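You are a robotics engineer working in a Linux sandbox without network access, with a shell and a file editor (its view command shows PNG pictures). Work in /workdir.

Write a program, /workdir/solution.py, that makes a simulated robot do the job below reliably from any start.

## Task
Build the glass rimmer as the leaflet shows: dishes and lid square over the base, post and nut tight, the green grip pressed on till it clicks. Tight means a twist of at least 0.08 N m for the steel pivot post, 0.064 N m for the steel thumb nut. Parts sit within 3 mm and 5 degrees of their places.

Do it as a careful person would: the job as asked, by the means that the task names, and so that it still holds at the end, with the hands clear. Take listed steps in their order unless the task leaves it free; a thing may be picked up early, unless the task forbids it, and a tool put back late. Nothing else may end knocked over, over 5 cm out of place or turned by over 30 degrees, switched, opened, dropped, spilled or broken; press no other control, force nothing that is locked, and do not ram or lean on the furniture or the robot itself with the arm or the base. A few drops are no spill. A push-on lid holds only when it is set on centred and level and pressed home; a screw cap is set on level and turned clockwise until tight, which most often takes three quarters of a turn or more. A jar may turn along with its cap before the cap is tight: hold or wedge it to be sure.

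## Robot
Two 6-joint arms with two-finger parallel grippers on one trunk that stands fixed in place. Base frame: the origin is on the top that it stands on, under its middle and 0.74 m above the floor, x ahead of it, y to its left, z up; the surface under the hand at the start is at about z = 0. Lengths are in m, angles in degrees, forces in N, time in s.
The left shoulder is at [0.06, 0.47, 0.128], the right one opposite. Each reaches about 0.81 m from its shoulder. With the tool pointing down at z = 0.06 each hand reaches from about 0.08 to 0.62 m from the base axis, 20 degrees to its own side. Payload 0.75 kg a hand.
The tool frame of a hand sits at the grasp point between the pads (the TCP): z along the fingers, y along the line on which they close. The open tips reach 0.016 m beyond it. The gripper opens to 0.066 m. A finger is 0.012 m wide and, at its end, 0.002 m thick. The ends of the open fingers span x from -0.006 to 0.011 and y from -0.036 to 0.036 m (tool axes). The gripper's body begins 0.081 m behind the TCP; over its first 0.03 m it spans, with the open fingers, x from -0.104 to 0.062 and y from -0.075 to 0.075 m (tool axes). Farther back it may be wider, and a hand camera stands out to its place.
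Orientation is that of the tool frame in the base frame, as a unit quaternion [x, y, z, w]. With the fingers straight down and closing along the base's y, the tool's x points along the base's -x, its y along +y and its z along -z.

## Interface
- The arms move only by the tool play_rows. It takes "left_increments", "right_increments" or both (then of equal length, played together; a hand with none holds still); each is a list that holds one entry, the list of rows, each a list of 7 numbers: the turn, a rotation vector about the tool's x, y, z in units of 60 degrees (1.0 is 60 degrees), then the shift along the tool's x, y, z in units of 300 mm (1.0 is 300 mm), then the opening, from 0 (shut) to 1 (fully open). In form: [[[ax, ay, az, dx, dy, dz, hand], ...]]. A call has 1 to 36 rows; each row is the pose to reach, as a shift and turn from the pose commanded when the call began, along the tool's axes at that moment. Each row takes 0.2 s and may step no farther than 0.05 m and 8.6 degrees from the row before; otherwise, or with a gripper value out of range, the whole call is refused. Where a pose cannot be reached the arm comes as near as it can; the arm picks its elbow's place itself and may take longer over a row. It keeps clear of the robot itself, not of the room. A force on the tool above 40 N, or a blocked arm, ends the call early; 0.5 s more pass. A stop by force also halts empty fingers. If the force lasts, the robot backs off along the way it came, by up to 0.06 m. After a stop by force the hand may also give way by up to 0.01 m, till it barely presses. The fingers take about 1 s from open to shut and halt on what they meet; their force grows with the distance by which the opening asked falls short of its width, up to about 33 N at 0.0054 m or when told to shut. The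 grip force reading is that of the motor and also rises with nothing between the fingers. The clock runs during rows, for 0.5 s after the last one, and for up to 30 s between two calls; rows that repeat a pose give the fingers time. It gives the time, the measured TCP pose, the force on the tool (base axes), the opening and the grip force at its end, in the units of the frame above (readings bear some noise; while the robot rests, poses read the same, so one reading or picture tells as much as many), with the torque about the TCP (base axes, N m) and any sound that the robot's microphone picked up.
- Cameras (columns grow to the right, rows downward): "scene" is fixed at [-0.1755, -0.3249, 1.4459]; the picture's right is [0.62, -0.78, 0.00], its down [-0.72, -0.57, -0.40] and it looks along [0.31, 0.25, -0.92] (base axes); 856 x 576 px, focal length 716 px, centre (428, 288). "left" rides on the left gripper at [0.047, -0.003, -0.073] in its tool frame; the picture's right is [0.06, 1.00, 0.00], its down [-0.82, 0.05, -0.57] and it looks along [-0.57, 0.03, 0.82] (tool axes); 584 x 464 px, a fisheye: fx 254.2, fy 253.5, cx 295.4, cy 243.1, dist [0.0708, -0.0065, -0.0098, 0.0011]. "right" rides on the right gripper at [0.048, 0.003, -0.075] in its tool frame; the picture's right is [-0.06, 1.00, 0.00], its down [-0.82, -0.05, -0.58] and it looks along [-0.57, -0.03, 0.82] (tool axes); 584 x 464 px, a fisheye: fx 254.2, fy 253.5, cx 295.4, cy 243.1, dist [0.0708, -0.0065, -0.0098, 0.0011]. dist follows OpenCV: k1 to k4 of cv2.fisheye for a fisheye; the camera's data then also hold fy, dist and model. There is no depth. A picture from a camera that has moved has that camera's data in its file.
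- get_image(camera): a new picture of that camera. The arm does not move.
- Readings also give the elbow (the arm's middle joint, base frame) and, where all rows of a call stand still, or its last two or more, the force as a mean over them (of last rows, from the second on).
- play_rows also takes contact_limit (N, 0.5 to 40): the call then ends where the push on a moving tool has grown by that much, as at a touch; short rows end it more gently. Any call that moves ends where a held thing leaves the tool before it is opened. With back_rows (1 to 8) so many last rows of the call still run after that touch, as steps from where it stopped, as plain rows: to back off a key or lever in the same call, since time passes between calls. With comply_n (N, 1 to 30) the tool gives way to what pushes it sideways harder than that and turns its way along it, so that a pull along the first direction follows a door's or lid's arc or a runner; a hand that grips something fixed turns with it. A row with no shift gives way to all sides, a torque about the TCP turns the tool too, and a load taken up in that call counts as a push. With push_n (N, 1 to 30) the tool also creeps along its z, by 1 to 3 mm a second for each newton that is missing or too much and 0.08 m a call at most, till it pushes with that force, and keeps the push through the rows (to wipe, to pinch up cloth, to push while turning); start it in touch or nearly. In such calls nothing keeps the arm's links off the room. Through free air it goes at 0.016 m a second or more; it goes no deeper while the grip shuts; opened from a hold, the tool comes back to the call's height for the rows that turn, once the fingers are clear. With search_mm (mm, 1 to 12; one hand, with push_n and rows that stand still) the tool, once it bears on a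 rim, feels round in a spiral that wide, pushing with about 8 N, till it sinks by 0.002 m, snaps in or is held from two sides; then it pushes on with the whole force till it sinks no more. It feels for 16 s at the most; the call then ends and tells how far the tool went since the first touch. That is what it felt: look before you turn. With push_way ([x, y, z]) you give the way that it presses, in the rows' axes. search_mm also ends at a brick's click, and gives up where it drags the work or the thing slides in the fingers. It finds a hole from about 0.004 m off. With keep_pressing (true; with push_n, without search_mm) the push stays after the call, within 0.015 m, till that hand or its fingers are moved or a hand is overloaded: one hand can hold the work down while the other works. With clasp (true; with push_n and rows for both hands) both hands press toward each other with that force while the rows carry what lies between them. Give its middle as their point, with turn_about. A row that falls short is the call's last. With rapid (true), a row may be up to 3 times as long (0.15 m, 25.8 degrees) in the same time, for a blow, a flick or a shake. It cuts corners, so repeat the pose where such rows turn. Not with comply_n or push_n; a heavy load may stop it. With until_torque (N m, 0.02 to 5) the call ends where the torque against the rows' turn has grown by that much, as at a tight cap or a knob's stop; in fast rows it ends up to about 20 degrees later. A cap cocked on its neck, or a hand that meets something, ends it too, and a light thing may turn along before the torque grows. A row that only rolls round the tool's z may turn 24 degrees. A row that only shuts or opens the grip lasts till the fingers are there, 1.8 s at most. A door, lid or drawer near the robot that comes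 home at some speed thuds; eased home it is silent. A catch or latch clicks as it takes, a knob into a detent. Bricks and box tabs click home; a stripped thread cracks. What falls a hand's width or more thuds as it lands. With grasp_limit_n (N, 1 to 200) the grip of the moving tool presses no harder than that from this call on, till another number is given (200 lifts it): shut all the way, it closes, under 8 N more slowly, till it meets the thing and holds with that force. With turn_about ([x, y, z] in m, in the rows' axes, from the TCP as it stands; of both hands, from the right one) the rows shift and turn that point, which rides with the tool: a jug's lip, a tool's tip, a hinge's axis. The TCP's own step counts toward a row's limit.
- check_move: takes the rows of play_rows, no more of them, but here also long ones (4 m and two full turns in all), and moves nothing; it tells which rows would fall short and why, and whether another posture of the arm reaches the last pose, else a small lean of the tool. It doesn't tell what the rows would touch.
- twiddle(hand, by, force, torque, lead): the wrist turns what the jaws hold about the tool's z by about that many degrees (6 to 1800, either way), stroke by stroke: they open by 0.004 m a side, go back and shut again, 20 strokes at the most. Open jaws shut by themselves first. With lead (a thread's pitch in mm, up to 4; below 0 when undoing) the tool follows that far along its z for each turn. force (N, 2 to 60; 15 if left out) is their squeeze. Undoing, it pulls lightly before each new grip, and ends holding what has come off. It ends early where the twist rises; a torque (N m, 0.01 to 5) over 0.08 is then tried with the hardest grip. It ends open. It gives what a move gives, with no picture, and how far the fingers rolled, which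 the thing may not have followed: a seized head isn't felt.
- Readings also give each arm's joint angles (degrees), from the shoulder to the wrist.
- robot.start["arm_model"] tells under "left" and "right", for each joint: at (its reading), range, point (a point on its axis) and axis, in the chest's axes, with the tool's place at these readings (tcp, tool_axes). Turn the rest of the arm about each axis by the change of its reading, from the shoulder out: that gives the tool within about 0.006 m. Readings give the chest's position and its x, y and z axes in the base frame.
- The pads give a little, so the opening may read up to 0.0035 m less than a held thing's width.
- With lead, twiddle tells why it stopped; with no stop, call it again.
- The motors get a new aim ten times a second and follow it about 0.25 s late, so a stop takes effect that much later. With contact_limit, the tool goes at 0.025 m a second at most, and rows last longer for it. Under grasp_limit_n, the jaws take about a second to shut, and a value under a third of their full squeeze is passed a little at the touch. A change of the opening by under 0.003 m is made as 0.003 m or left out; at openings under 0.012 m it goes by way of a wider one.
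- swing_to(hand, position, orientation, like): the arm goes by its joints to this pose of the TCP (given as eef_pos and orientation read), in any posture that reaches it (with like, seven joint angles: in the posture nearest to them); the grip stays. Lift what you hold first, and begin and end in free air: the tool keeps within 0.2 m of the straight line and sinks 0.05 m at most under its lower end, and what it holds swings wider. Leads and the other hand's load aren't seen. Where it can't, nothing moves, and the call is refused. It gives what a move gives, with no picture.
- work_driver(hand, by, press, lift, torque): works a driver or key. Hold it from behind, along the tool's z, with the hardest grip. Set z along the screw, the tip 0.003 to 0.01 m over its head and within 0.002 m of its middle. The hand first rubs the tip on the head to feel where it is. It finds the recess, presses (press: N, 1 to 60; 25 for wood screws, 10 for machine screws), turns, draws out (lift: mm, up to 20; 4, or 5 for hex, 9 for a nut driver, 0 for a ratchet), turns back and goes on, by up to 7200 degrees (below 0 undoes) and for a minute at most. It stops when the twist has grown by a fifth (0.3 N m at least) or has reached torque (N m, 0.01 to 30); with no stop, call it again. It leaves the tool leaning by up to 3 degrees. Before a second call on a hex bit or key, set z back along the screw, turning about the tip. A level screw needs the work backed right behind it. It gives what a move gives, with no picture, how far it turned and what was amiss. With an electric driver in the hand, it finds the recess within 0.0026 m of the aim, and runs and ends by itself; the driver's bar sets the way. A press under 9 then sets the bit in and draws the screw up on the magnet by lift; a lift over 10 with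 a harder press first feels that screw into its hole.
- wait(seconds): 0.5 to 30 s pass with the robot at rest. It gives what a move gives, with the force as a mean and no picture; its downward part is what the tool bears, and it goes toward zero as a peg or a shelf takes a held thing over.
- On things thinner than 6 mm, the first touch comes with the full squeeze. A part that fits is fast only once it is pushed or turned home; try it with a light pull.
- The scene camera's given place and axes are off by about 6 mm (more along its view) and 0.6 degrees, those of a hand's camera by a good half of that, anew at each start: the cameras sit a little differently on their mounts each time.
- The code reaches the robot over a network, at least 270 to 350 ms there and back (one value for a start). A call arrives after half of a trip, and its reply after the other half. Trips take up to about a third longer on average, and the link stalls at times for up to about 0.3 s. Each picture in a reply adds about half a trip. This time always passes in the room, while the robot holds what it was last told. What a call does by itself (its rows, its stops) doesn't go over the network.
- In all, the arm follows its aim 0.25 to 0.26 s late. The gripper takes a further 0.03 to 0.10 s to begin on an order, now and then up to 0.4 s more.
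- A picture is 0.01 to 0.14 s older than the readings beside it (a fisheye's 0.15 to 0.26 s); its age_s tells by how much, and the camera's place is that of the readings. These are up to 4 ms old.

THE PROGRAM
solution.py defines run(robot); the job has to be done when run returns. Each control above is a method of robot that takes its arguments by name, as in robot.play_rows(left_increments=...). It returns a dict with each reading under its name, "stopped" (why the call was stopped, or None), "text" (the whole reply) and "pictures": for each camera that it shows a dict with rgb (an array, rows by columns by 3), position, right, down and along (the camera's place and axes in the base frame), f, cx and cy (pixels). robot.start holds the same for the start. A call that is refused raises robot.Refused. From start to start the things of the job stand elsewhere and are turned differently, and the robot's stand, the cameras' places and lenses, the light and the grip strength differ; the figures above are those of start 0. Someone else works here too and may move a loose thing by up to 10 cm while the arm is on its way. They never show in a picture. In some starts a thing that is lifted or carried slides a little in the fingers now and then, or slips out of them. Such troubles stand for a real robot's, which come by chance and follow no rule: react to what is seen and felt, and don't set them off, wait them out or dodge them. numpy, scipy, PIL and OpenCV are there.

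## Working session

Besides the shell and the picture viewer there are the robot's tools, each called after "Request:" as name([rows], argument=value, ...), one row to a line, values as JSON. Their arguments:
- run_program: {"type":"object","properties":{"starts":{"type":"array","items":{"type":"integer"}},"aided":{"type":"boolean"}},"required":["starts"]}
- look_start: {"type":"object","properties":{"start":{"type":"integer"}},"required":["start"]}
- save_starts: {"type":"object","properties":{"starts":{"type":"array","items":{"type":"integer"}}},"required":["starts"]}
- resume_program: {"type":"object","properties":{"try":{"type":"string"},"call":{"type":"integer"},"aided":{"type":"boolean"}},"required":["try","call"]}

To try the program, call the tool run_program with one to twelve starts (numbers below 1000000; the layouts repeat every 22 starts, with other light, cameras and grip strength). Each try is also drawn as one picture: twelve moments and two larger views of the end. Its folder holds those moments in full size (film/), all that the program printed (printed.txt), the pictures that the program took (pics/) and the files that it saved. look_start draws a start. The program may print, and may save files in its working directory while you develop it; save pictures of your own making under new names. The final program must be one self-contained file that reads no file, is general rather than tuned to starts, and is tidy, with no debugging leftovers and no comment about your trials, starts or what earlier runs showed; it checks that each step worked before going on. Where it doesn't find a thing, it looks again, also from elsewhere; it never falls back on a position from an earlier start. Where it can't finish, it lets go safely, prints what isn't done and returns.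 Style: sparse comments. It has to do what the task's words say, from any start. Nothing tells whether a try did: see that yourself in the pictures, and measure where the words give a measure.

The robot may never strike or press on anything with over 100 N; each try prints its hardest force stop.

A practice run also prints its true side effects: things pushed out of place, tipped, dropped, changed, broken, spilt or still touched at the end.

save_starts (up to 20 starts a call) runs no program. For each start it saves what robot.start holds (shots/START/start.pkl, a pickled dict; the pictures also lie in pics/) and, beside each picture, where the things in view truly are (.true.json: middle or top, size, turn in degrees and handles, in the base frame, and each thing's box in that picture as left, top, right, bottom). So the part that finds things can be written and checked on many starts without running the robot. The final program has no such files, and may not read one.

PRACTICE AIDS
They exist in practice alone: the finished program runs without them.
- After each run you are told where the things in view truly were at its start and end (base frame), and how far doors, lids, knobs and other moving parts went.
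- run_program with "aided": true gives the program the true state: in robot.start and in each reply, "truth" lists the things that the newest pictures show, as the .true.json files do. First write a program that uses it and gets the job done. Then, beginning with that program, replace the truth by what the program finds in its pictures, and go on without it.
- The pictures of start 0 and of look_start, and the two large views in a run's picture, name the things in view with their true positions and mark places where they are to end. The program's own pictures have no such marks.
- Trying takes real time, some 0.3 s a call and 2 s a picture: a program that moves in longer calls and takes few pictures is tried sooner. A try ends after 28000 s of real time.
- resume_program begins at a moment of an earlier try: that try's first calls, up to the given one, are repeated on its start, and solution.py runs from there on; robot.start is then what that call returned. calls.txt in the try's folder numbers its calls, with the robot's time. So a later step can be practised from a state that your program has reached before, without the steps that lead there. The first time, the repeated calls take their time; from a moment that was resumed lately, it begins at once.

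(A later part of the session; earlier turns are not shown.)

```bash
cd /workdir && cat src/a_core.py src/b_vision.py src/c_shapes.py
```

```text
"""Builds the glass rimmer with two soft arms, guided by their hand cameras."""
from itertools import product

import numpy as np
import cv2
from scipy import ndimage
from scipy.spatial.distance import cdist
from scipy.spatial.transform import Rotation

EX, EY, EZ = np.eye(3)
DEG = np.pi / 180
AREA = (0.0, 0.62), (-0.62, 0.575)


class Trouble(Exception):
    pass


# ---------------------------------------------------------------- geometry

def rot(vec):
    return cv2.Rodrigues(np.asarray(vec, float))[0]


def rotvec(R):
    return Rotation.from_matrix(R).as_rotvec()


def frame(R=None, p=(0, 0, 0)):
    T = np.eye(4)
    if R is not None:
        T[:3, :3] = R
    T[:3, 3] = p
    return T


def inv(T):
    return frame(T[:3, :3].T, -T[:3, :3].T @ T[:3, 3])


def apply(T, points):
    return np.asarray(points, float) @ T[:3, :3].T + T[:3, 3]


def shifted(T, d):
    return frame(T[:3, :3], T[:3, 3] + d)


def turned(T, vec, about):
    R = rot(vec)
    return frame(R @ T[:3, :3], about + R @ (T[:3, 3] - about))


def norm(v):
    return float(np.linalg.norm(v))


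def unit(v):
    return np.asarray(v, float) / max(norm(v), 1e-12)


def wrap(a):
    return (a + np.pi) % (2 * np.pi) - np.pi


def heading(a):
    return np.array([np.cos(a), np.sin(a), 0.0])


def yaw_of(T):
    return float(np.arctan2(T[1, 0] - T[0, 1], T[0, 0] + T[1, 1]))


def hand_yaw(T):
    return float(np.arctan2(-T[0, 1], T[1, 1]))


def tilt_of(T):
    return float(np.arccos(np.clip(T[2, 2], -1, 1)))


def swing(a, b):
    """The shortest turn that takes direction a to direction b."""
    c = np.cross(a, b)
    return unit(c) * np.arctan2(norm(c), np.dot(a, b))


def upright(p, yaw=0.0):
    return frame(rot(EZ * yaw), p)


def down(p, yaw=0.0, pitch=0.0):
    """Tool pose with the fingers down; the camera looks, and pitch leans them, towards yaw."""
    return frame(rot(EZ * yaw) @ rot(EY * (np.pi - pitch)), p)


def gap(A, B):
    return np.r_[B[:3, 3] - A[:3, 3], rotvec(B[:3, :3] @ A[:3, :3].T)]


def nudged(T, step):
    return frame(rot(step[3:]) @ T[:3, :3], T[:3, 3] + step[:3])


def lever(offset):
    """Takes a small shift and turn at one point to those at another, so far off."""
    L = np.eye(6)
    L[:3, 3:] = np.cross(np.eye(3), offset).T
    return L


def doubts(across, up, tilt, turn):
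    return np.diag([across, across, up, tilt, tilt, turn]) ** 2


class Chain:
    """Kinematics of one arm."""

    JOINTS = [0, 1, 3, 4, 5, 6]

    def __init__(self, start, side):
        model = start["arm_model"][side]
        chest = frame(np.array(start["chest axes"]).T, start["chest position"])
        pick = lambda key: np.array(model[key], float)[self.JOINTS]
        self.zero = pick("at") * DEG
        self.limits = pick("range") * DEG
        self.points = apply(chest, pick("point"))
        self.axes = np.array([unit(chest[:3, :3] @ a) for a in pick("axis")])
        self.tool = chest @ frame(Rotation.from_matrix(np.array(model["tool_axes"]).T).as_matrix(), model["tcp"])
        self.spin = np.sign(self.axes[5] @ self.tool[:3, 2])

    def forward(self, q):
        R, t = np.eye(3), np.zeros(3)
        axes, points = np.empty((6, 3)), np.empty((6, 3))
        for i in range(6):
            axes[i], points[i] = R @ self.axes[i], R @ self.points[i] + t
            R = R @ rot(self.axes[i] * (q[i] - self.zero[i]))
            t = points[i] - R @ self.points[i]
        T = frame(R, t) @ self.tool
        return T, np.vstack([np.cross(axes, T[:3, 3] - points).T, axes.T])

    def inverse(self, T, q):
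        q = np.array(q, float)
        for _ in range(40):
            now, J = self.forward(q)
            e = gap(now, T)
            if np.abs(e).max() < 2e-6:
                return q
            step = np.linalg.solve(J.T @ J + 1e-6 * np.eye(6), J.T @ e)
            q += step * min(1.0, 0.5 / np.abs(step).max())
        return None


# ---------------------------------------------------------------- pictures

class Shot:
    """A fisheye picture. pose is the camera's place; hidden marks pixels that show no scene."""

    def __init__(self, picture):
        self.rgb = np.asarray(picture["rgb"])
        axes = np.array([picture[k] for k in ("right", "down", "along")], float).T
        self.pose = frame(Rotation.from_matrix(axes).as_matrix(), picture["position"])
        self.focal = np.array([picture["f"], picture.get("fy", picture["f"])], float)
        self.centre = np.array([picture["cx"], picture["cy"]], float) - 0.5
        self.dist = np.array(picture["dist"], float) if picture.get("model") == "fisheye" else None
        self.size = np.array(self.rgb.shape[1::-1])
        self.tone = np.sqrt(self.rgb.astype(np.float32) + 6) * 16
        self.hidden = np.zeros(self.rgb.shape[:2], np.uint8)
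        self.layers = {}

    def bend(self, angle):
        a2, k = angle * angle, self.dist
        return angle * (1 + a2 * (k[0] + a2 * (k[1] + a2 * (k[2] + a2 * k[3]))))

    def pixels(self, local):
        if self.dist is None:
            return local[..., :2] / np.maximum(local[..., 2:], 1e-6) * self.focal + self.centre
        r = np.maximum(np.hypot(local[..., 0], local[..., 1]), 1e-9)
        angle = np.minimum(np.arctan2(r, local[..., 2]), 1.5)
        return local[..., :2] * (self.bend(angle) / r)[..., None] * self.focal + self.centre

    def project(self, points):
        return self.pixels(apply(inv(self.pose), points))

    def rays(self, uv):
        m = (np.asarray(uv, float) - self.centre) / self.focal
        r = np.maximum(np.hypot(m[..., 0], m[..., 1]), 1e-9)
        table = np.linspace(0, 1.5, 600)
        angle = np.arctan(r) if self.dist is None else np.interp(r, self.bend(table), table)
        local = np.concatenate([m * (np.sin(angle) / r)[..., None], np.cos(angle)[..., None]], -1)
        return local @ self.pose[:3, :3].T

    def on_level(self, uv, z):
        d, eye = self.rays(uv), self.pose[:3, 3]
        return eye + d * ((z - eye[2]) / np.minimum(d[..., 2], -1e-3))[..., None]

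    def sees(self, uv):
        ij = np.rint(uv).astype(int)
        inside = ((ij >= 2) & (ij < self.size - 2)).all(-1)
        ij = np.clip(ij, 0, self.size - 1)
        return inside & (self.hidden[ij[..., 1], ij[..., 0]] == 0)

    def smooth(self, sigma):
        if sigma not in self.layers:
            self.layers[sigma] = cv2.GaussianBlur(self.tone, (0, 0), sigma)
        return self.layers[sigma]


def sample(image, uv):
    uv = np.asarray(uv, np.float32)
    flat = uv.reshape(-1, 2)
    padded = np.zeros(((len(flat) // 1024 + 1) * 1024, 2), np.float32)
    padded[:len(flat)] = flat
    out = cv2.remap(image, padded.reshape(-1, 1024, 2), None, cv2.INTER_LINEAR, borderMode=cv2.BORDER_REPLICATE)
    return out.reshape(len(padded), -1)[:len(flat)].reshape(uv.shape[:-1] + image.shape[2:])


class Shape:
    """Edges of a part, and the tubes that can hide them, in its own frame."""

    def __init__(self):
        self.edges = np.zeros((0, 7))
        self.rods = []
        self.fillet = None
        self.tubes = []
        self.lug = None

    def add(self, points, tangents, weight):
        rows = np.c_[points, np.broadcast_to(tangents, points.shape), np.full(len(points), weight)]
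        self.edges = np.vstack([self.edges, rows])
        return self

    def circle(self, x, radius, z, n, weight=1.0, arc=(-180, 180), y=0.0):
        a = (arc[0] + (np.arange(n) + 0.5) / n * (arc[1] - arc[0])) * DEG
        c, s = np.cos(a), np.sin(a)
        return self.add(np.c_[x + radius * c, y + radius * s, np.full(n, z)], np.c_[-s, c, 0 * a], weight)

    def line(self, a, b, n, weight=1.0):
        a, b = np.array(a, float), np.array(b, float)
        return self.add(a + (np.arange(n)[:, None] + 0.5) / n * (b - a), unit(b - a), weight)

    def tube(self, x, inner, outer, low, high, n=0, weight=1.0):
        self.tubes.append((x, inner, outer, low, high))
        if n:
            self.rods.append((x, outer, low, high, n, weight))
        return self

    def join(self, other, T):
        """Takes in another shape that stands upright on this one's x axis."""
        x, _, z = T[:3, 3]
        self.add(apply(T, other.edges[:, :3]), other.edges[:, 3:6] @ T[:3, :3].T, other.edges[:, 6])
        self.rods += [(at + x, radius, low + z, high + z, *rest) for at, radius, low, high, *rest in other.rods]
        self.tubes += [(at + x, inner, outer, low + z, high + z) for at, inner, outer, low, high in other.tubes]

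    def with_lug(self):
        self.lug = Shape()
        self.lug.edges = self.edges[(self.edges[:, 0] > 0.062) & (self.edges[:, 2] > 0.001)]
        return self

    def balls(self, size=0.011):
        """Spheres (x, y, z, radius) that stand in for the shape when keeping clear of it."""
        rows = []
        for x, _, outer, low, high in self.tubes:
            if outer > 0.03:
                z = max((low + high) / 2, high - size)
                rows += [(*(heading(a) * (outer - size) + EZ * z), size) for a in np.arange(0, 2 * np.pi, 32 * size)]
            else:
                n = int((high - low) / (2 * outer)) + 1
                rows += [(x, 0, low + (k + 0.5) / n * (high - low), outer) for k in range(n)]
        return np.array(rows)

    def hides(self, points, eye, margin=-0.0004):
        d = eye - points
        dz = np.where(np.abs(d[:, 2]) < 1e-9, 1e-9, d[:, 2])
        flat = np.maximum((d[:, :2] ** 2).sum(1), 1e-12)
        out = np.zeros(len(points), bool)
        for x, inner, outer, low, high in self.tubes:
            ta, tb = (low - margin - points[:, 2]) / dz, (high + margin - points[:, 2]) / dz
            t0, t1 = np.maximum(np.minimum(ta, tb), 0), np.minimum(np.maximum(ta, tb), 1)
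            p = points[:, :2] - (x, 0)
            radius = lambda t: np.hypot(*(p + d[:, :2] * t[:, None]).T)
            nearest = radius(np.minimum(np.maximum(-(p * d[:, :2]).sum(1) / flat, t0), t1))
            farthest = np.maximum(radius(t0), radius(t1))
            out |= (t1 > t0) & (nearest < outer + margin) & (farthest > inner - margin if inner else True)
        return out

    def outline(self, eye):
        rows = [self.edges]
        for x, radius, low, high, n, weight in self.rods:
            dx, dy = eye[0] - x, eye[1]
            half = np.arccos(min(1.0, radius / max(np.hypot(dx, dy), 1e-9)))
            for a in np.arctan2(dy, dx) + np.array([half, -half]):
                block = np.tile([x + radius * np.cos(a), radius * np.sin(a), 0, 0, 0, 1, weight * (half > 0.5)], (n, 1))
                block[:, 2] = low + (np.arange(n) + 0.5) / n * (high - low)
                rows.append(block)
        if self.fillet:
            middle, radius = self.fillet
            block = middle.edges.copy()
            out, view = block[:, :3] * (1, 1, 0) / norm(block[0, :2]), eye - block[:, :3]
            rise = np.maximum(np.arctan(-(view * out).sum(1) / view[:, 2]), 0)[:, None]
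            block[:, :3] += radius * (np.cos(rise) * out + np.sin(rise) * EZ)
            block[rise[:, 0] == 0, 6] *= 0.3
            rows.append(block)
        return np.vstack(rows)


def visible_edges(shot, shape, T, blockers=()):
    """Rows of the shape's edges that the camera can see, with their pixels and normals there."""
    eye = shot.pose[:3, 3]
    local_eye = apply(inv(T), eye)
    rows = shape.outline(local_eye)
    world = apply(T, rows[:, :3])
    uv = shot.project(world)
    along = shot.project(world + rows[:, 3:6] @ T[:3, :3].T * 1e-4) - uv
    normal = along[:, ::-1] * (1, -1) / np.maximum(np.linalg.norm(along, axis=1), 1e-12)[:, None]
    keep = (rows[:, 6] > 0) & shot.sees(uv) & ~shape.hides(rows[:, :3], local_eye)
    for other, pose in blockers:
        keep &= ~other.hides(apply(inv(pose), world), apply(inv(pose), eye), 0.001)
    return keep, rows, uv, normal


def edge_peaks(shot, uv, normal, reach):
    """Along each normal, in half pixels: where edges lie, and how far each one is trusted."""
    steps = np.arange(-reach - 1, reach + 1.01, 0.5)
    across = uv[:, None] + steps[None, :, None] * normal[:, None]
    side = (normal[:, ::-1] * (1, -1))[:, None]
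    image = shot.smooth(0.6)
    colour = (sample(image, across) + sample(image, across + side) + sample(image, across - side)) / 3
    strength = np.linalg.norm(colour[:, 2:] - colour[:, :-2], axis=2) * shot.sees(across)[:, 1:-1]
    a, b, c = strength[:, :-2], strength[:, 1:-1], strength[:, 2:]
    peak = (b > a) & (b >= c) & (a > 0) & (c > 0)
    place = steps[2:-2] + 0.25 * (a - c) / np.minimum(a - 2 * b + c, -1e-6) * peak
    return place, peak * (0.6 * b ** 2 / (b ** 2 + 25) + 0.4 * b / (b + 20))


class Fit:
    """A fitted pose, the share of edges that agree with it, and how strongly they pin it."""

    def __init__(self, pose, score=0.0, seen=0.0, information=None, pull=None):
        self.pose, self.score, self.seen, self.information, self.pull = pose, score, seen, information, pull
        self.worth, self.sure = -1.0, False


def refine(shot, shape, T, doubt, prior, blockers=(), scatter=0.0, blurs=(1.2, 0.8)):
    """Moves the pose till the shape's edges lie on the picture's, from many starts so many pixels apart."""
    keep, rows, uv, normal = visible_edges(shot, shape, T, blockers)
    if keep.sum() < 16:
        return Fit(T)
    weight, uv, normal, world = rows[keep, 6], uv[keep], normal[keep], apply(T, rows[keep, :3])
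    slope = ((shot.project(world[:, None] + np.eye(3) * 1e-5) - uv[:, None]) * normal[:, None]).sum(2) / 1e-5
    J = np.c_[slope, np.cross(world - T[:3, 3], slope)]
    outer = (J[:, :, None] * J[:, None]).reshape(-1, 36)
    stiffness, home, reach = np.linalg.inv(doubt), gap(T, prior), 5 + int(4 * scatter)
    place, trust = edge_peaks(shot, uv, normal, reach)
    x = np.zeros((150 if scatter else 1, 6))
    if scatter:
        spread = np.linalg.cholesky(np.linalg.inv(stiffness / 2 + J.T @ J / len(J) / scatter ** 2))
        x[1:] = np.random.default_rng(0).normal(size=x[1:].shape) @ spread.T
    each = np.arange(len(J))
    for blur in blurs:
        merit = trust[:, None] * np.exp(-0.5 * ((place[:, None] - np.arange(-reach, reach + 0.1, 0.5)[:, None]) / blur) ** 2)
        nearest = merit.argmax(2)
        for _ in range(4):
            now = x @ J.T
            k = nearest[each, np.clip(np.rint(2 * (now + reach)).astype(int), 0, 4 * reach)]
            miss = place[each, k] - now
            w = weight * trust[each, k] * np.exp(-0.5 * (miss / blur) ** 2)
            information, pull = (w @ outer).reshape(-1, 6, 6), (w * miss) @ J
            step = np.linalg.solve(information + stiffness, (pull + (home - x) @ stiffness)[..., None])[..., 0]
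            x += step
    worth = w.sum(1) / weight.sum() - 0.002 * (((home - x) @ stiffness) * (home - x)).sum(1)
    i = worth.argmax()
    unmasked = (~shape.hides(rows[:, :3], apply(inv(T), shot.pose[:3, 3])) & (rows[:, 6] > 0)).sum()
    fit = Fit(nudged(T, x[i]), w[i].sum() / weight.sum(), min(1.0, len(J) / unmasked), information[i], pull[i] - information[i] @ step[i])
    fit.worth = worth[i]
    return fit


def sweep(shot, shape, T, moves, sigma, blockers=()):
    """Edge support for each move (shift and turn) of the pose."""
    keep, rows, uv, normal = visible_edges(shot, shape, T, blockers)
    turning = moves[:, 3:].any()
    rows = rows if turning else rows[keep]
    if len(rows) < 8:
        return np.zeros(len(moves))
    turns = (Rotation.from_rotvec(moves[:, 3:]).as_matrix() @ T[:3, :3]).transpose(0, 2, 1)
    world = T[:3, 3] + moves[:, None, :3] + rows[:, :3] @ turns
    at, n = shot.project(world), normal[keep]
    if turning:
        n = (shot.project(world + rows[:, 3:6] @ turns * 1e-4) - at)[..., ::-1] * (1, -1)
        n /= np.maximum(np.linalg.norm(n, axis=2, keepdims=True), 1e-12)
    return edge_support(shot, at, n, sigma) @ rows[:, 6] / rows[:, 6].sum()


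def edge_support(shot, uv, normal, sigma):
    image = shot.smooth(sigma)
    step = lambda d: np.linalg.norm(sample(image, uv + d * sigma) - sample(image, uv - d * sigma), axis=-1)
    strength = np.maximum(step(normal) - 1.5 * step(normal[..., ::-1] * (1, -1)), 0)
    return strength / (strength + 15) * shot.sees(uv)


def closure(shot, shape, T, blockers=()):
    """Edge support in the outline's weakest direction. A strip between two straight edges has none."""
    keep, rows, uv, normal = visible_edges(shot, shape, T, blockers)
    angle = np.arctan2(normal[keep, 1], normal[keep, 0])
    weight = np.cos(angle - np.arange(8)[:, None] * np.pi / 8) ** 16 * rows[keep, 6]
    return float((weight @ edge_support(shot, uv[keep], normal[keep], 1) / (weight.sum(1) + 1e-9)).min())


def lug_support(shot, shape, T):
    """Edge support on the lug or ring that stands out from a round part. A hidden one has none."""
    keep, rows, uv, normal = visible_edges(shot, shape, T)
    lug = (rows[:, 0] > 0.068) & ~shape.hides(rows[:, :3], apply(inv(T), shot.pose[:3, 3]))
    return float(edge_support(shot, uv[keep & lug], normal[keep & lug], 1).sum() / max((keep & lug).sum(), 0.6 * lug.sum(), 1))


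def lattice(*ranges):
    axes = [np.linspace(-r, r, 2 * int(round(r / s)) + 1) for r, s in ranges]
    return np.stack(np.meshgrid(*axes, indexing="ij"), -1).reshape(-1, len(ranges))


# ---------------------------------------------------------------- the gripper and the parts

FULL = 0.066
TIP = np.array([0.003, 0, 0.016])
BLADE = [(-0.002, 0, 0.016), (0.008, 0, 0.016), (0.008, 0.002, 0.016), (-0.027, 0.007, -0.053),
         (0.0185, 0.0052, -0.039), (0.0185, 0.026, -0.039)]
KNUCKLE = [(x, y, z) for y in (0.006, 0.027) for x, z in ((0.0215, -0.041), (0.026, -0.046), (0.026, -0.056), (0.0185, -0.039))]
CARRIAGE = [(x, y, z) for x in (-0.024, 0.021) for y in (0.007, 0.027) for z in (-0.051, -0.08)]


def finger_shape(width):
    s = Shape()
    for side in (1, -1):
        at = lambda x, y, z: (x, side * (y + width / 2), z)
        s.line(at(-0.00254, 0.0002, 0.014), at(-0.02403, 0.00621, -0.045), 24)
        s.line(at(0.00846, 0.00267, 0.014), at(0.01244, 0.01156, -0.006), 16)
        s.line(at(-0.001, 0, 0.016), at(0.007, 0, 0.016), 8)
    return s


def gripper_mask(shot, tool, width):
    mask = np.zeros(shot.rgb.shape[:2], np.uint8)
    pieces = [(np.array(p) + (0, width / 2, 0)) * (1, side, 1) for p in (BLADE, KNUCKLE, CARRIAGE) for side in (1, -1)]
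    t = np.linspace(0, 1, 9)[:, None, None, None]
    for p in pieces:
        uv = shot.project(apply(tool, (p[:, None] * t + p[None] * (1 - t)).reshape(-1, 3)))
        cv2.fillConvexPoly(mask, cv2.convexHull(np.rint(uv).astype(np.int32)), 1)
    v, u = np.indices(mask.shape)
    mask[(np.hypot(u - shot.centre[0], v - shot.centre[1]) > 290) | (v > shot.centre[1] + 175)] = 1
    return cv2.dilate(mask, cv2.getStructuringElement(cv2.MORPH_ELLIPSE, (7, 7)))


RIM, ARM_LENGTH, EYE = 0.06, 0.082, 0.0145
PIVOT = np.array([ARM_LENGTH, 0, 0])


def ring_shape(x, radius, height, arc=180, rods=0):
    """A ring that fits the post. Its bore is chamfered."""
    s = Shape().tube(x, 0.0076, radius, 0.001, height - 0.001, rods).tube(x, 0.0086, radius, 0, height)
    for z, inward in ((0, 0.001), (height, -0.001)):
        s.circle(x, radius, z + 0.2 * inward, 28, 1.3, (-arc, arc))
        s.circle(x, 0.0076, z + inward, 14, 0.6).circle(x, 0.0086, z, 14, 0.6)
    return s


def eye_shape(height):
    s = ring_shape(ARM_LENGTH, EYE, height, 138).tube(0.065, 0, 0.0088, 0, height)
    for z in (0, height):
        for y in (-0.009, 0.009):
            s.line((RIM, y, z), (0.07, y, z), 4)
    return s


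def dish_shape():
    s = eye_shape(0.01).tube(0, 0.057, RIM, 0, 0.022, 4).tube(0, 0, RIM, 0, 0.003)
    return s.circle(0, RIM, 0.022, 90).circle(0, 0.0572, 0.022, 50, 0.6).circle(0, 0.0596, 0, 70, 1, (12, 348))


def lid_shape():
    s = eye_shape(0.007).tube(0, 0, RIM, 0, 0.004).tube(0, 0, 0.0108, 0.004, 0.016, 3, 0.5)
    s.tube(0, 0, 0.0048, 0.016, 0.025, 3, 0.5).circle(0, 0.0042, 0.026, 8, 0.5)
    s.circle(0, 0.0108, 0.016, 16, 0.5).circle(0, 0.0108, 0.004, 16, 0.5)
    return s.circle(0, RIM, 0.004, 90, 1, (12, 348)).circle(0, RIM, 0.0003, 70, 1, (12, 348))


def base_shape():
    s = Shape().circle(0, RIM, 0.026, 90).circle(0, 0.0573, 0.026, 40, 0.5).circle(0, 0.0595, 0, 70, 1, (24, 336))
    s.circle(0, 0.0569, 0.0074, 40, 0.4)
    half, end, corner = 0.019, 0.1, 0.015
    for z in (0, 0.006):
        for side in (-1, 1):
            s.line((RIM, side * half, z), (end - corner, side * half, z), 8)
            s.circle(end - corner, corner, z, 7, 1, (0, 90 * side), side * (half - corner))
        s.line((end, corner - half, z), (end, half - corner, z), 3)
    s.tube(0.081, 0, 0.0185, 0, 0.006).tube(0.068, 0, 0.0185, 0, 0.006)
    s.tube(ARM_LENGTH, 0, 0.004, 0.006, 0.0168, 4).circle(ARM_LENGTH, 0.0035, 0.0173, 10)
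    return s.tube(0, 0.0573, RIM, 0, 0.026, 4).tube(0, 0, RIM, 0, 0.006)


def post_shape():
    s = Shape().tube(0, 0, 0.012, 0, 0.019, 4, 0.5).circle(0, 0.0119, 0, 20, 0.5).circle(0, 0.012, 0.019, 30)
    s.tube(0, 0, 0.007, 0.02, 0.0917, 14, 0.6).circle(0, 0.007, 0.02, 12).circle(0, 0.007, 0.0917, 20)
    s.tube(0, 0, 0.004, 0.093, 0.1056, 4).circle(0, 0.004, 0.1056, 12, 0.6)
    return s.circle(0, 0.0063, 0.093, 14, 0.6).circle(0, 0.003, 0.107, 10, 0.6)


def sponge_shape():
    s = Shape().tube(0, 0.026, 0.052, 0, 0.017, 3).circle(0, 0.052, 0.017, 70).circle(0, 0.0518, 0, 70)
    return s.circle(0, 0.026, 0.017, 35).circle(0, 0.026, 0, 35, 0.5)


def nut_shape():
    s = Shape().tube(0, 0.0043, 0.0147, 0.0035, 0.017, 3, 0.6).tube(0, 0.0043, 0.011, 0, 0.0035)
    s.circle(0, 0.0147, 0.017, 36).circle(0, 0.0147, 0.0035, 36, 0.6).circle(0, 0.011, 0, 20, 0.5)
    return s.circle(0, 0.0043, 0.017, 18).circle(0, 0.0043, 0, 18)


def grip_shape():
    s = Shape().tube(0, 0, 0.014, 0.0034, 0.016, 4).tube(0, 0, 0.011, 0, 0.0195)
    s.fillet = Shape().circle(0, 0.01, 0.016, 40), 0.004
    s.circle(0, 0.014, 0.0034, 36, 0.8).circle(0, 0.0125, 0.02, 12, 0)
    return s.circle(0, 0.011, 0, 24).circle(0, 0.0048, 0, 14)


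# Ranges of log(red / green), log(green / blue) and brightness against the surroundings.
COLOURS = {"black": ((-0.2, 0.2), (-0.4, 0.2), (0, 1.15)), "white": ((-0.15, 0.15), (-0.2, 0.2), (0.8, 9)),
           "pink": ((0.25, 0.72), (-0.45, 0.08), (0.4, 9)), "red": ((0.68, 3), (-0.4, 0.5), (0.1, 9)),
           "yellow": ((-0.1, 0.25), (0.27, 3), (0.4, 9)), "green": ((-3, -0.1), (0.25, 3), (0.1, 9)),
           "brass": ((0.08, 0.7), (0.2, 3), (0.1, 9)), "steel": ((-0.2, 0.2), (-0.35, 0.22), (0.2, 9))}


class Part:
    """A part's measures and what is known of its place. Its frame lies at the middle of its underside."""

    def __init__(self, name, shape, radius, height, core, seat):
        self.name, self.shape, self.radius, self.height, self.seat = name, shape, radius, height, seat
        self.colour, self.kind = name.split()
        self.core = Shape().circle(0, *core, 24).edges[:, :3]
        self.eyed, self.small, self.soft = self.kind in ("base", "dish", "lid"), radius < 0.03, self.kind == "sponge"
        self.balls, self.beads = shape.balls(), shape.balls(0.002)
        self.middle = EZ * (0.018 if self.kind == "post" else height / 2 if self.small else height)
        self.pose = self.hold = None
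        self.lost, self.fitted, self.done, self.seen = True, False, False, False
        if self.eyed:
            shape.with_lug()


def rimmer_parts():
    """The parts in the leaflet's order, each with the height at which it sits in the end."""
    dish = lambda colour, seat: Part(f"{colour} dish", dish_shape(), RIM, 0.022, (0.04, 0.002), seat)
    spacer = lambda seat: Part("brass spacer", ring_shape(0, 0.013, 0.012, rods=3), 0.013, 0.012, (0.0103, 0.007), seat)
    return [Part("black base", base_shape(), RIM, 0.026, (0.04, 0.004), 0),
            Part("steel post", post_shape(), 0.012, 0.107, (0.0095, 0.019), 0.0075),
            Part("yellow sponge", sponge_shape(), 0.052, 0.017, (0.039, 0.01), 0.006),
            dish("white", 0.026), spacer(0.036), dish("pink", 0.048), spacer(0.058), dish("red", 0.07), spacer(0.08),
            Part("black lid", lid_shape(), RIM, 0.004, (0.04, 0.002), 0.092),
            Part("steel nut", nut_shape(), 0.0147, 0.017, (0.009, 0.015), 0.101),
            Part("green grip", grip_shape(), 0.0137, 0.02, (0.008, 0.01), 0.108)]
```

```bash
cd /workdir && cat src/d_arm.py src/e_map.py src/f_find.py
```

```text
# ---------------------------------------------------------------- the arms

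class Arm:
    """One soft arm. Poses are true ones: the readings, corrected by what the camera has shown."""

    STIFFNESS = np.array([45, 260, 230, 10, 37, 10])

    def __init__(self, robot, side):
        self.robot, self.side = robot, side
        self.chain = Chain(robot.start, side)
        self.errors = np.zeros(16)
        self.sign = 1 if side == "left" else -1
        self.mount = self.held = None
        self.clicked = False
        self.read(robot.start)
        self.command, self.grip = self.q.copy(), min(1.0, self.width / FULL)
        self.sag = np.array([-0.1, -0.6, -0.1, 0.5, 0, -0.2]) * DEG
        self.play = np.array([0.35, 0.7, 0.35, 0.15, 0.25, 0.25]) * DEG
        self.unsure = np.ones(6, bool)

    def read(self, reply):
        get = lambda key: reply[f"{self.side}_{key}"]
        self.reading = frame(Rotation.from_quat(get("orientation")).as_matrix(), get("eef_pos"))
        rough = np.array(get("joint angles"))[Chain.JOINTS] * DEG
        fine = self.chain.inverse(self.reading, rough)
        self.q = rough if fine is None or np.abs(fine - rough).max() > DEG else fine
        self.width, self.force, self.reply = get("grip_width"), np.array(get("force")), reply

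    def influence(self, q):
        """How offsets, bending under gravity and passing errors change each joint's angle."""
        T, J = self.chain.forward(q)
        moment = lambda back: -(J[2] + np.cross(J[3:].T, -back * T[:3, 2])[:, 2])
        hand, wrist = moment(0.1), moment(0.2)
        load = np.r_[0, (hand[1:3] + wrist[1:3]) / 2, hand[3:5], 0]
        return np.c_[np.eye(6), np.diag(load)[:, 1:5], np.eye(6)]

    def true_joints(self, q):
        return q + self.influence(q) @ self.errors

    def tool(self, q=None):
        return self.chain.forward(self.true_joints(self.q if q is None else q))[0]

    def solve(self, T, guess=None, margin=3 * DEG):
        """Joint readings that put the tool at T, or None."""
        if guess is None:
            out = T[:3, 3] - 0.2 * T[:3, 2] - self.chain.points[0]
            guess = np.array([np.arctan2(out[1], out[0]) * self.chain.axes[0][2], 0.2, 1.5, 0, 1.5, 0])
            guess[5] = rotvec(self.chain.forward(guess)[0][:3, :3].T @ T[:3, :3])[2] * self.chain.spin
            guess = self.chain.inverse(T, guess)
            if guess is None:
                return None
            guess = wrap(guess)
        true = self.chain.inverse(T, guess)
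        if true is None:
            return None
        q = true - self.influence(true - self.influence(true) @ self.errors) @ self.errors
        inside = (q > self.chain.limits[:, 0] + margin).all() and (q < self.chain.limits[:, 1] - margin).all()
        return q if inside and q[4] > 9 * DEG + margin and abs(q[3]) < 80 * DEG else None

    def may_go(self, T):
        """Close to the arm's own foot, asks the robot whether it would go there."""
        inward = (self.chain.points[0] - T[:3, 3]) * (1, 1, 0)
        if norm(inward) > 0.25:
            return True
        goal = shifted(self.chain.forward(self.solve(T) + self.sag)[0], 0.006 * unit(inward))
        rows = [self.row(inv(self.chain.forward(self.command)[0]) @ goal)]
        return "no clear posture" not in self.robot.check_move(**{f"{self.side}_increments": [rows]})["text"]

    def row(self, move):
        return [float(v) for v in (*rotvec(move[:3, :3]) / DEG / 60, *move[:3, 3] / 0.3, self.grip)]

    def play_rows(self, rows, **options):
        self.read(self.robot.play_rows(**{f"{self.side}_increments": [rows]}, **options))
        heard = [line for line in self.reply["text"].split("\n") if line.startswith("heard")]
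        self.clicked |= any("snap" in line or "click" in line for line in heard)
        if self.reply["stopped"]:
            self.lose_command()
            raise Trouble(f"the {self.side} arm stopped: {self.reply['stopped']}")

    def send(self, commands, **options):
        """Plays joint commands as rows of the tool."""
        poses, last = [], self.command
        for c in commands:
            step = gap(self.chain.forward(last)[0], self.chain.forward(c)[0])
            n = int(max(norm(step[:3]) / 0.045, norm(step[3:]) / (8.2 * DEG))) + 1
            poses += [last + (c - last) * (k + 1) / n for k in range(n)]
            last = c
        for i in range(0, len(poses), 36):
            origin = inv(self.chain.forward(self.command)[0])
            self.play_rows([self.row(origin @ self.chain.forward(c)[0]) for c in poses[i:i + 36]], **options)
            self.command = poses[i:i + 36][-1]

    def rolled(self):
        return self.command[5] * self.chain.spin

    def roll(self, angle):
        """Turns the last joint alone, clockwise as seen from above. Returns the torque against it."""
        turns = np.linspace(0, angle, int(abs(angle) / (23 * DEG)) + 2)[1:] / DEG / 60
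        self.play_rows([[0, 0, float(a), 0, 0, 0, self.grip] for a in turns])
        self.command = self.command + np.eye(6)[5] * angle * self.chain.spin
        return self.reply[f"{self.side}_wrist_torque"][2]

    def lose_command(self):
        self.command = self.q.copy()
        self.unsure[:] = True

    def follow(self, path):
        """Leads each joint along the path by as much as its friction makes it trail."""
        lead, last, commands = self.command - self.q, self.q, []
        way, run = np.zeros(6), np.zeros(6)
        while len(commands) < len(path) or np.abs(wanted - lead).max() > 1e-4:
            q = path[min(len(commands), len(path) - 1)]
            moving = np.abs(q - last) > 0.002 * DEG
            run = np.where(moving & (np.sign(q - last) != way), 0, run) + np.abs(q - last)
            way = np.where(moving, np.sign(q - last), way)
            wanted = np.where(way != 0, self.sag + way * self.play, lead)
            lead = lead + np.clip(wanted - lead, -0.35 * DEG, 0.35 * DEG)
            commands.append(q + lead)
            last = q
        before = self.q
        self.send(commands)
        return way * ((np.abs(self.q - before) > 0.15 * DEG) & (run > 0.15 * DEG))

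    def learn(self, way):
        surprise = np.clip(self.command - self.q - self.sag - way * self.play, -2 * DEG, 2 * DEG) * np.abs(way)
        self.sag += surprise * np.where(self.unsure, 0.9, 0.4)
        self.play = np.clip(self.play + 0.15 * way * surprise * ~self.unsure, 0.05 * DEG, 1.1 * DEG)
        self.unsure &= way == 0

    def line(self, goal, speed, point=(0, 0, 0), begin=None):
        """Joint readings that take a point which rides with the tool to the goal, in an arc round the shoulder."""
        begin = self.q if begin is None else begin
        step = gap(self.tool(begin), goal)
        end = self.solve(goal, begin, 0) if norm(step[:3]) < 0.12 and norm(step[3:]) < 15 * DEG else None
        end = self.solve(goal) if end is None else end
        if end is None:
            raise Trouble(f"the {self.side} arm can't reach {np.round(goal[:3, 3], 2)}")
        a, b = (apply(T, point) - self.chain.points[0] for T in (self.tool(begin), goal))
        n = int(1.5 * max(norm(b - a) / (0.2 * speed), np.abs(end - begin).max() / (7.5 * DEG))) + 3
        a, b = (np.array([np.arctan2(p[1], p[0]), norm(p[:2]), p[2]]) for p in (a, b))
        path = []
        for t in (1 - np.cos(np.linspace(0, np.pi, n + 1)[1:-1])) / 2:
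            guess, (angle, radius, z) = begin + t * (end - begin), a + t * (b - a)
            R = self.tool(guess)[:3, :3]
            q = self.solve(frame(R, self.chain.points[0] + heading(angle) * radius + EZ * z - R @ point), guess)
            path.append(guess if q is None else q)
        return path + [end]

    def move(self, goal, speed=0.2, point=(0, 0, 0)):
        for _ in range(3):
            way = self.follow(self.line(goal, speed, point))
            miss = gap(self.tool(), goal)
            if norm(miss[:3]) < 0.02 and norm(miss[3:]) < 6 * DEG:
                return self.learn(way)
            self.command = self.q + self.sag + way * self.play
            self.unsure[:] = True
        raise Trouble(f"the {self.side} arm doesn't get to {np.round(goal[:3, 3], 2)}")

    def rise(self, height, speed=0.06):
        self.move(shifted(self.tool(), EZ * height), speed)

    def push(self, goal, speed=0.02):
        """Goes towards the goal, expecting that something may be in the way."""
        self.follow(self.line(goal, speed))

    def creep(self, shift):
        """Goes on a little the way it was going."""
        step = np.linalg.solve(self.chain.forward(self.q)[1], np.r_[shift, 0, 0, 0])
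        self.send([self.command + step / 2, self.command + step])

    def press(self):
        """Bears straight down, harder and harder till something clicks, leading each joint by what its load needs."""
        rest = self.command
        for force in (7, 13, 18, 22, 25, 28, 31):
            if self.clicked or norm(self.force) > 35:
                break
            lead = force * self.chain.forward(self.q)[1][2] / self.STIFFNESS
            self.send(np.linspace(self.command, rest - lead, 4)[1:])
        self.send(np.linspace(self.command, rest, 5)[1:])

    def settle(self, goal, across=0.0007, height=0.0015, lean=0.8 * DEG, point=(0, 0, 0)):
        """Closes the last millimetres, moving as few joints as will do, since each one sticks and slips."""
        scale = np.array([across, across, height, lean, lean, lean])
        jitter = np.array([0.05, 0.15, 0.2, 0.2, 0.15, 0.2]) * DEG
        creep = np.zeros(6)
        for _ in range(8):
            T, J = self.chain.forward(self.true_joints(self.q))
            L = lever(T[:3, :3] @ point) / scale[:, None]
            miss, J = L @ gap(T, goal), L @ J
            if max(norm(miss[:2]), abs(miss[2]), norm(miss[3:5]), abs(miss[5])) < 1:
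                return True
            plans = []
            for code in range(1, 64):
                use = np.array([code >> j & 1 for j in range(6)], bool)
                step = np.zeros(6)
                step[use] = np.linalg.lstsq(J[:, use], miss, rcond=None)[0]
                plans.append((norm(miss - J @ step) ** 2 + norm(J[:, use] * jitter[use]) ** 2, code, step))
            step = min(plans)[2]
            way, before = np.sign(step), self.q
            lead = self.sag + way * (self.play - 0.05 * DEG)
            held = self.command - self.q
            lead = np.where((creep == way) & (way * (held - lead) > -np.abs(step)), held - 0.5 * step + way * 0.05 * DEG, lead)
            target = np.where(way != 0, self.q + step + lead, self.command)
            n = int(np.clip(np.abs(target - self.command).max() / (0.3 * DEG), 2, 8))
            begin = self.command
            self.send([begin + (target - begin) * np.sin(np.pi / 2 * (k + 1) / n) for k in range(n)])
            moved = way * (self.q - before) > 0.1 * DEG
            creep = way * ~moved
            self.learn(way * moved)
        return False

    def open(self, width):
        if abs(width - self.grip * FULL) > 0.001:
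            self.grip = float(np.clip(width / FULL, 0, 1))
            self.send([self.command] * int(2 + 5 * abs(width - self.width) / FULL))

    def shut(self, force=200):
        self.grip = 0.0
        self.send([self.command] * 4, grasp_limit_n=force)

    def picture(self):
        return self.robot.get_image(camera=self.side)["pictures"][self.side]


# ---------------------------------------------------------------- where things are

class Map:
    """A Kalman filter over the errors of both arms and the poses of the parts."""

    PASSING = np.array([0.1, 0.1, 0.15, 0.25, 0.25, 0.25]) * DEG

    def __init__(self, arms, parts):
        self.arms, self.parts = arms, parts
        for i, arm in enumerate(arms):
            arm.slot = np.arange(19) + 19 * i
        for i, part in enumerate(parts):
            part.slot = np.arange(6) + 19 * len(arms) + 6 * i
        doubt = np.r_[np.array([1.3, 1.2, 1, 2.5, 2, 2.8]) * DEG, [0.03] * 4, self.PASSING, [0.3 * DEG] * 3]
        self.P = np.diag(np.r_[np.tile(doubt, len(arms)), np.ones(6 * len(parts))] ** 2)
        self.last = {a.side: a.q for a in arms}

    def fit_mount(self, arm, picture):
        """Finds how the camera sits on the hand from the outline of the open fingers."""
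        shot, shape = Shot(picture), finger_shape(arm.width)
        shot.pose = inv(arm.reading) @ shot.pose
        moves = np.pad(lattice((0.012, 0.0015), (0.009, 0.0015), (0.015, 0.0015)), ((0, 0), (0, 3)))
        rough = frame(None, moves[sweep(shot, shape, np.eye(4), moves, 2).argmax(), :3])
        fit = search(shot, shape, rough, np.diag([0.003] * 3 + [0.004] * 3) ** 2)
        arm.mount = inv(fit.pose) @ shot.pose
        return fit.score > 0.75

    def shoot(self, arm):
        shot = Shot(arm.picture())
        kept = 0.98 * np.exp(-norm(arm.q - self.last[arm.side]) / (120 * DEG))
        self.last[arm.side], i = arm.q, arm.slot[10:16]
        arm.errors[10:] *= kept
        self.P[i] *= kept
        self.P[:, i] *= kept
        self.P[i, i] += (1 - kept ** 2) * self.PASSING ** 2
        shot.arm, shot.pose = arm, arm.tool() @ arm.mount
        shot.hidden = gripper_mask(shot, arm.tool(), arm.width)
        if arm.held:
            arm.held.pose = arm.tool() @ arm.held.hold
        return shot

    def put(self, part, pose, doubt, fitted=False):
        """Starts a part's estimate afresh. A fitted part rides with the base, and its doubt is relative to that."""
        self.carry(part, pose)
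        part.lost, part.fitted = False, fitted
        self.P[part.slot], self.P[:, part.slot] = 0, 0
        self.loosen(part, doubt)

    def carry(self, part, pose):
        for other in self.parts:
            if other.fitted and part is self.parts[0]:
                other.pose = pose @ inv(part.pose) @ other.pose
        part.pose = pose

    def loosen(self, part, doubt):
        self.P[np.ix_(part.slot, part.slot)] += doubt

    def link(self, arm, part):
        """How each unknown moves the part as the arm's camera sees it."""
        point, base = part.pose[:3, 3], self.parts[0]
        T, J = arm.chain.forward(arm.true_joints(arm.q))
        mount = np.vstack([np.cross(T[:3, :3].T, T[:3, 3] - apply(T, TIP)).T, T[:3, :3]])
        H = np.zeros((6, len(self.P)))
        H[:, arm.slot] = -lever(point - T[:3, 3]) @ np.c_[J @ arm.influence(arm.q), mount]
        H[:, part.slot] = np.eye(6)
        if part.fitted:
            H[:, base.slot] = lever(point - base.pose[:3, 3])
        return H

    def doubt(self, arm, part):
        H = self.link(arm, part)
        return 1.5 * H @ self.P @ H.T + doubts(0.001, 0.001, DEG, DEG)

    def own_doubt(self, part):
        return 1.5 * self.P[np.ix_(part.slot, part.slot)] * part.fitted + doubts(0.0005, 0.0005, 0.3 * DEG, 0.3 * DEG)

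    def absorb(self, shot, part, fit):
        """Takes in a fit of the part. Edges are never quite true, least of all for a small thing's distance."""
        H = self.link(shot.arm, part)
        ray = fit.pose[:3, 3] - shot.pose[:3, 3]
        size = max(part.radius, 0.3 * part.height)
        floor = np.diag([0.0002] * 3 + [0.0035 * norm(ray) / size] * 3) ** 2
        floor[:3, :3] += np.outer(ray, ray) * (0.4 * norm(ray) / (size * shot.focal[0])) ** 2
        soften = np.linalg.inv(np.eye(6) + fit.information @ floor)
        information = soften @ fit.information
        evidence = soften @ (fit.information @ gap(part.pose, fit.pose) + fit.pull)
        gain = self.P @ H.T @ np.linalg.inv(np.eye(6) + information @ H @ self.P @ H.T)
        self.P = self.P - gain @ information @ H @ self.P
        self.P = (self.P + self.P.T) / 2
        self.shift(gain @ evidence)
        shot.pose = shot.arm.tool() @ shot.arm.mount
        if shot.arm.held:
            shot.arm.held.pose = shot.arm.tool() @ shot.arm.held.hold

    def shift(self, step):
        for arm in self.arms:
            d = step[arm.slot]
            arm.errors += d[:16]
            arm.mount = turned(arm.mount, d[16:], TIP)
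        for part in self.parts:
            if part.pose is not None:
                self.carry(part, nudged(part.pose, step[part.slot]))


# ---------------------------------------------------------------- finding parts in a picture

GOOD, FAIR, FAINT = 0.47, 0.42, 0.27


def search(shot, shape, T, doubt, blockers=(), starts=2):
    """Tries the shape all over the range of doubt round T and refines the best guesses."""
    spread, axes = np.linalg.eigh(doubt[:3, :3])
    pixel = norm(T[:3, 3] - shot.pose[:3, 3]) / shot.focal[0]
    reach = np.clip(3 * np.sqrt(spread), 1e-5, 0.03)
    step = max(2.5 * pixel, (reach.prod() / 250) ** (1 / 3))
    moves = lattice(*[(r, step) if r > step / 2 else (0, 1) for r in reach]) @ axes.T
    support = sweep(shot, shape, T, np.pad(moves, ((0, 0), (0, 3))), float(np.clip(round(0.7 * step / pixel), 2, 5)), blockers)
    fits = []
    for _ in range(starts):
        i = support.argmax()
        if support[i] >= 0:
            fits.append(refine(shot, shape, shifted(T, moves[i]), doubt, T, blockers, 2, (2.5, 1.4, 0.8)))
            support[np.linalg.norm(moves - moves[i], axis=1) < max(1.5 * step, 6 * pixel)] = -1
    fit = max(fits, key=lambda f: f.worth)
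    if shape.lug and doubt[5, 5] > (2 * DEG) ** 2:
        spins = lattice((min(np.pi, 3 * doubt[5, 5] ** 0.5), 2 * DEG)) * fit.pose[:3, 2]
        best = spins[sweep(shot, shape.lug, fit.pose, np.c_[0 * spins, spins], 2, blockers).argmax()]
        fits = fit, refine(shot, shape, nudged(fit.pose, np.r_[0, 0, 0, best]), doubt, T, blockers, 2, (2.5, 1.4, 0.8))
        fit = max(fits, key=lambda f: f.worth)
    fit = refine(shot, shape, fit.pose, doubt, T, blockers, 1.2)
    return refine(shot, shape, fit.pose, doubt, T, blockers)


def likeliest(shot, shape, poses, blockers):
    def support(T):
        keep, rows, uv, normal = visible_edges(shot, shape, T, blockers)
        return keep.any() and edge_support(shot, uv[keep], normal[keep], 2) @ rows[keep, 6] / (rows[keep, 6].sum() + 10)
    return max(poses, key=support)


def has_colour(shot, part, T):
    uv = shot.project(apply(T, part.core))
    uv = uv[shot.sees(uv)]
    if len(uv) < 6:
        return False
    r, g, b = np.median(sample(shot.rgb, uv), axis=0) + 4.0
    usual = np.median(shot.rgb[::8, ::8].mean(2)[shot.hidden[::8, ::8] == 0]) + 4
    values = np.log(r / g), np.log(g / b), (r + g + b) / 3 / usual
    return all(low <= v <= high for v, (low, high) in zip(values, COLOURS[part.colour]))


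def unmistakable(shot, part, fit, blockers):
    """Whether the fit shows what tells the part from lookalikes: the nut's dark bore, a lug, a closed outline."""
    if part.kind == "nut":
        face = part.height * (apply(inv(fit.pose), shot.pose[:3, 3])[2] > 0.008)
        rings = shot.project(apply(fit.pose, [Shape().circle(0, r, face, 12).edges[:, :3] for r in (0.0015, 0.008)]))
        bore, around = sample(shot.rgb, rings).mean(2) + 8
        return shot.sees(rings).all() and np.median(bore) < 0.59 * np.percentile(around, 15)
    if part.eyed:
        return fit.score > GOOD and lug_support(shot, part.shape, fit.pose) > (0.37 if part.kind == "lid" else 0.3)
    return fit.score > GOOD and closure(shot, part.shape, fit.pose, blockers) > (0.17 if part.kind == "post" else 0.24 * part.small)


def round_spots(shot, z, radii, step, blur):
    """Pixels at the middles of round outlines of these radii, seen as from straight above level z."""
    eye = shot.pose[:3, 3]
    reach = 1.3 * (eye[2] - z) + radii[-1]
    x, y = (np.arange(max(low, c - reach), min(high, c + reach), step) for c, (low, high) in zip(eye, AREA))
    if min(len(x), len(y)) < 20:
        return []
    uv = shot.project(np.stack(np.broadcast_arrays(x[:, None], y[None], z), -1))
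    flat, seen = sample(shot.smooth(0.6), uv), cv2.erode(shot.sees(uv).astype(np.float32), np.ones((3, 3)))
    slope = cv2.Sobel(flat, -1, 0, 1, scale=0.25) + 1j * cv2.Sobel(flat, -1, 1, 0, scale=0.25)
    field = (slope ** 2).sum(2)
    field *= seen / (np.abs(field) + 80)
    n = int((radii[-1] + 2 * blur) / step)
    offset = np.arange(-n, n + 1)[:, None] + 1j * np.arange(-n, n + 1)
    gather = lambda image, kernel: cv2.filter2D(image.astype(np.float32), -1, kernel.astype(np.float32), borderType=0)
    best = np.zeros(seen.shape, np.float32)
    for radius in radii:
        ring = np.exp(-0.5 * ((np.abs(offset) * step - radius) / blur) ** 2)
        ring /= ring.sum()
        twice = ring * np.exp(2j * np.angle(offset))
        along = gather(field.real, twice.real) + gather(field.imag, twice.imag)
        best = np.maximum(best, along / np.maximum(gather(seen, ring), 0.75))
    peaks = (best > 0.1) & (best == ndimage.maximum_filter(best, int(1.2 * radii[0] / step)))
    return list(uv[peaks][np.argsort(-best[peaks])][:14])


def lowest(part, pose):
    return apply(pose, part.shape.edges[:, :3])[:, 2].min()


def postures(part):
    """The ways in which a part may lie: flat, leaning on something, on its side or on its head."""
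    leans = [(28, 8), (52, 10), (88, 12)] if part.small else [(13, 8), (26, 10)] * (part.pose is not None and part.kind != "base")
    leans = [(92, 24)] + [(68, 24), (110, 24)] * (part.pose is not None) if part.kind == "post" else leans
    leans += [(180, 1)] * (part.kind in ("nut", "grip"))
    return [np.eye(3)] + [rot(heading(2 * np.pi * k / n) * tilt * DEG) for tilt, n in leans for k in range(n)]


def recognise(shot, part, uv, ground, blockers=(), thorough=False):
    """Fits of the part with its middle at about that pixel, the best first."""
    def resting(R):
        T = frame(R, -R @ part.middle)
        lift = part.middle[2] * R[2, 2] + part.radius * norm(R[:2, 2]) if part.eyed else -lowest(part, T)
        return shifted(T, shot.on_level(uv, ground + lift - 0.006 * norm(R[:2, 2])))

    def best_shift(T):
        moves = np.pad(lattice((0.005, 0.0017), (0.005, 0.0017)), ((0, 0), (0, 4)))
        support = sweep(shot, part.shape, T, moves, 1.5, blockers)
        return support.max(), shifted(T, moves[support.argmax(), :3])

    def fitted(T, tilt):
        fit = search(shot, part.shape, T, doubts(0.003, 0.005, tilt, 2 if part.eyed else tilt), blockers, 1)
        fit.sure = unmistakable(shot, part, fit, blockers)
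        fit.worth += 0.15 * fit.sure
        return fit

    flat, *others = map(resting, postures(part))
    if not has_colour(shot, part, flat):
        return []
    fits = [fitted(best_shift(flat)[1], 2.5 * DEG)]
    fits[0].worth += 0.04
    if thorough or not fits[0].sure:
        fits += [fitted(T, 9 * DEG) for _, T in sorted(map(best_shift, others), key=lambda t: -t[0])[:5 if thorough or part.kind == "nut" else 2]]
    return sorted([f for f in fits if f.score > FAIR and f.seen > 0.55 and has_colour(shot, part, f.pose)], key=lambda f: -f.worth)
```

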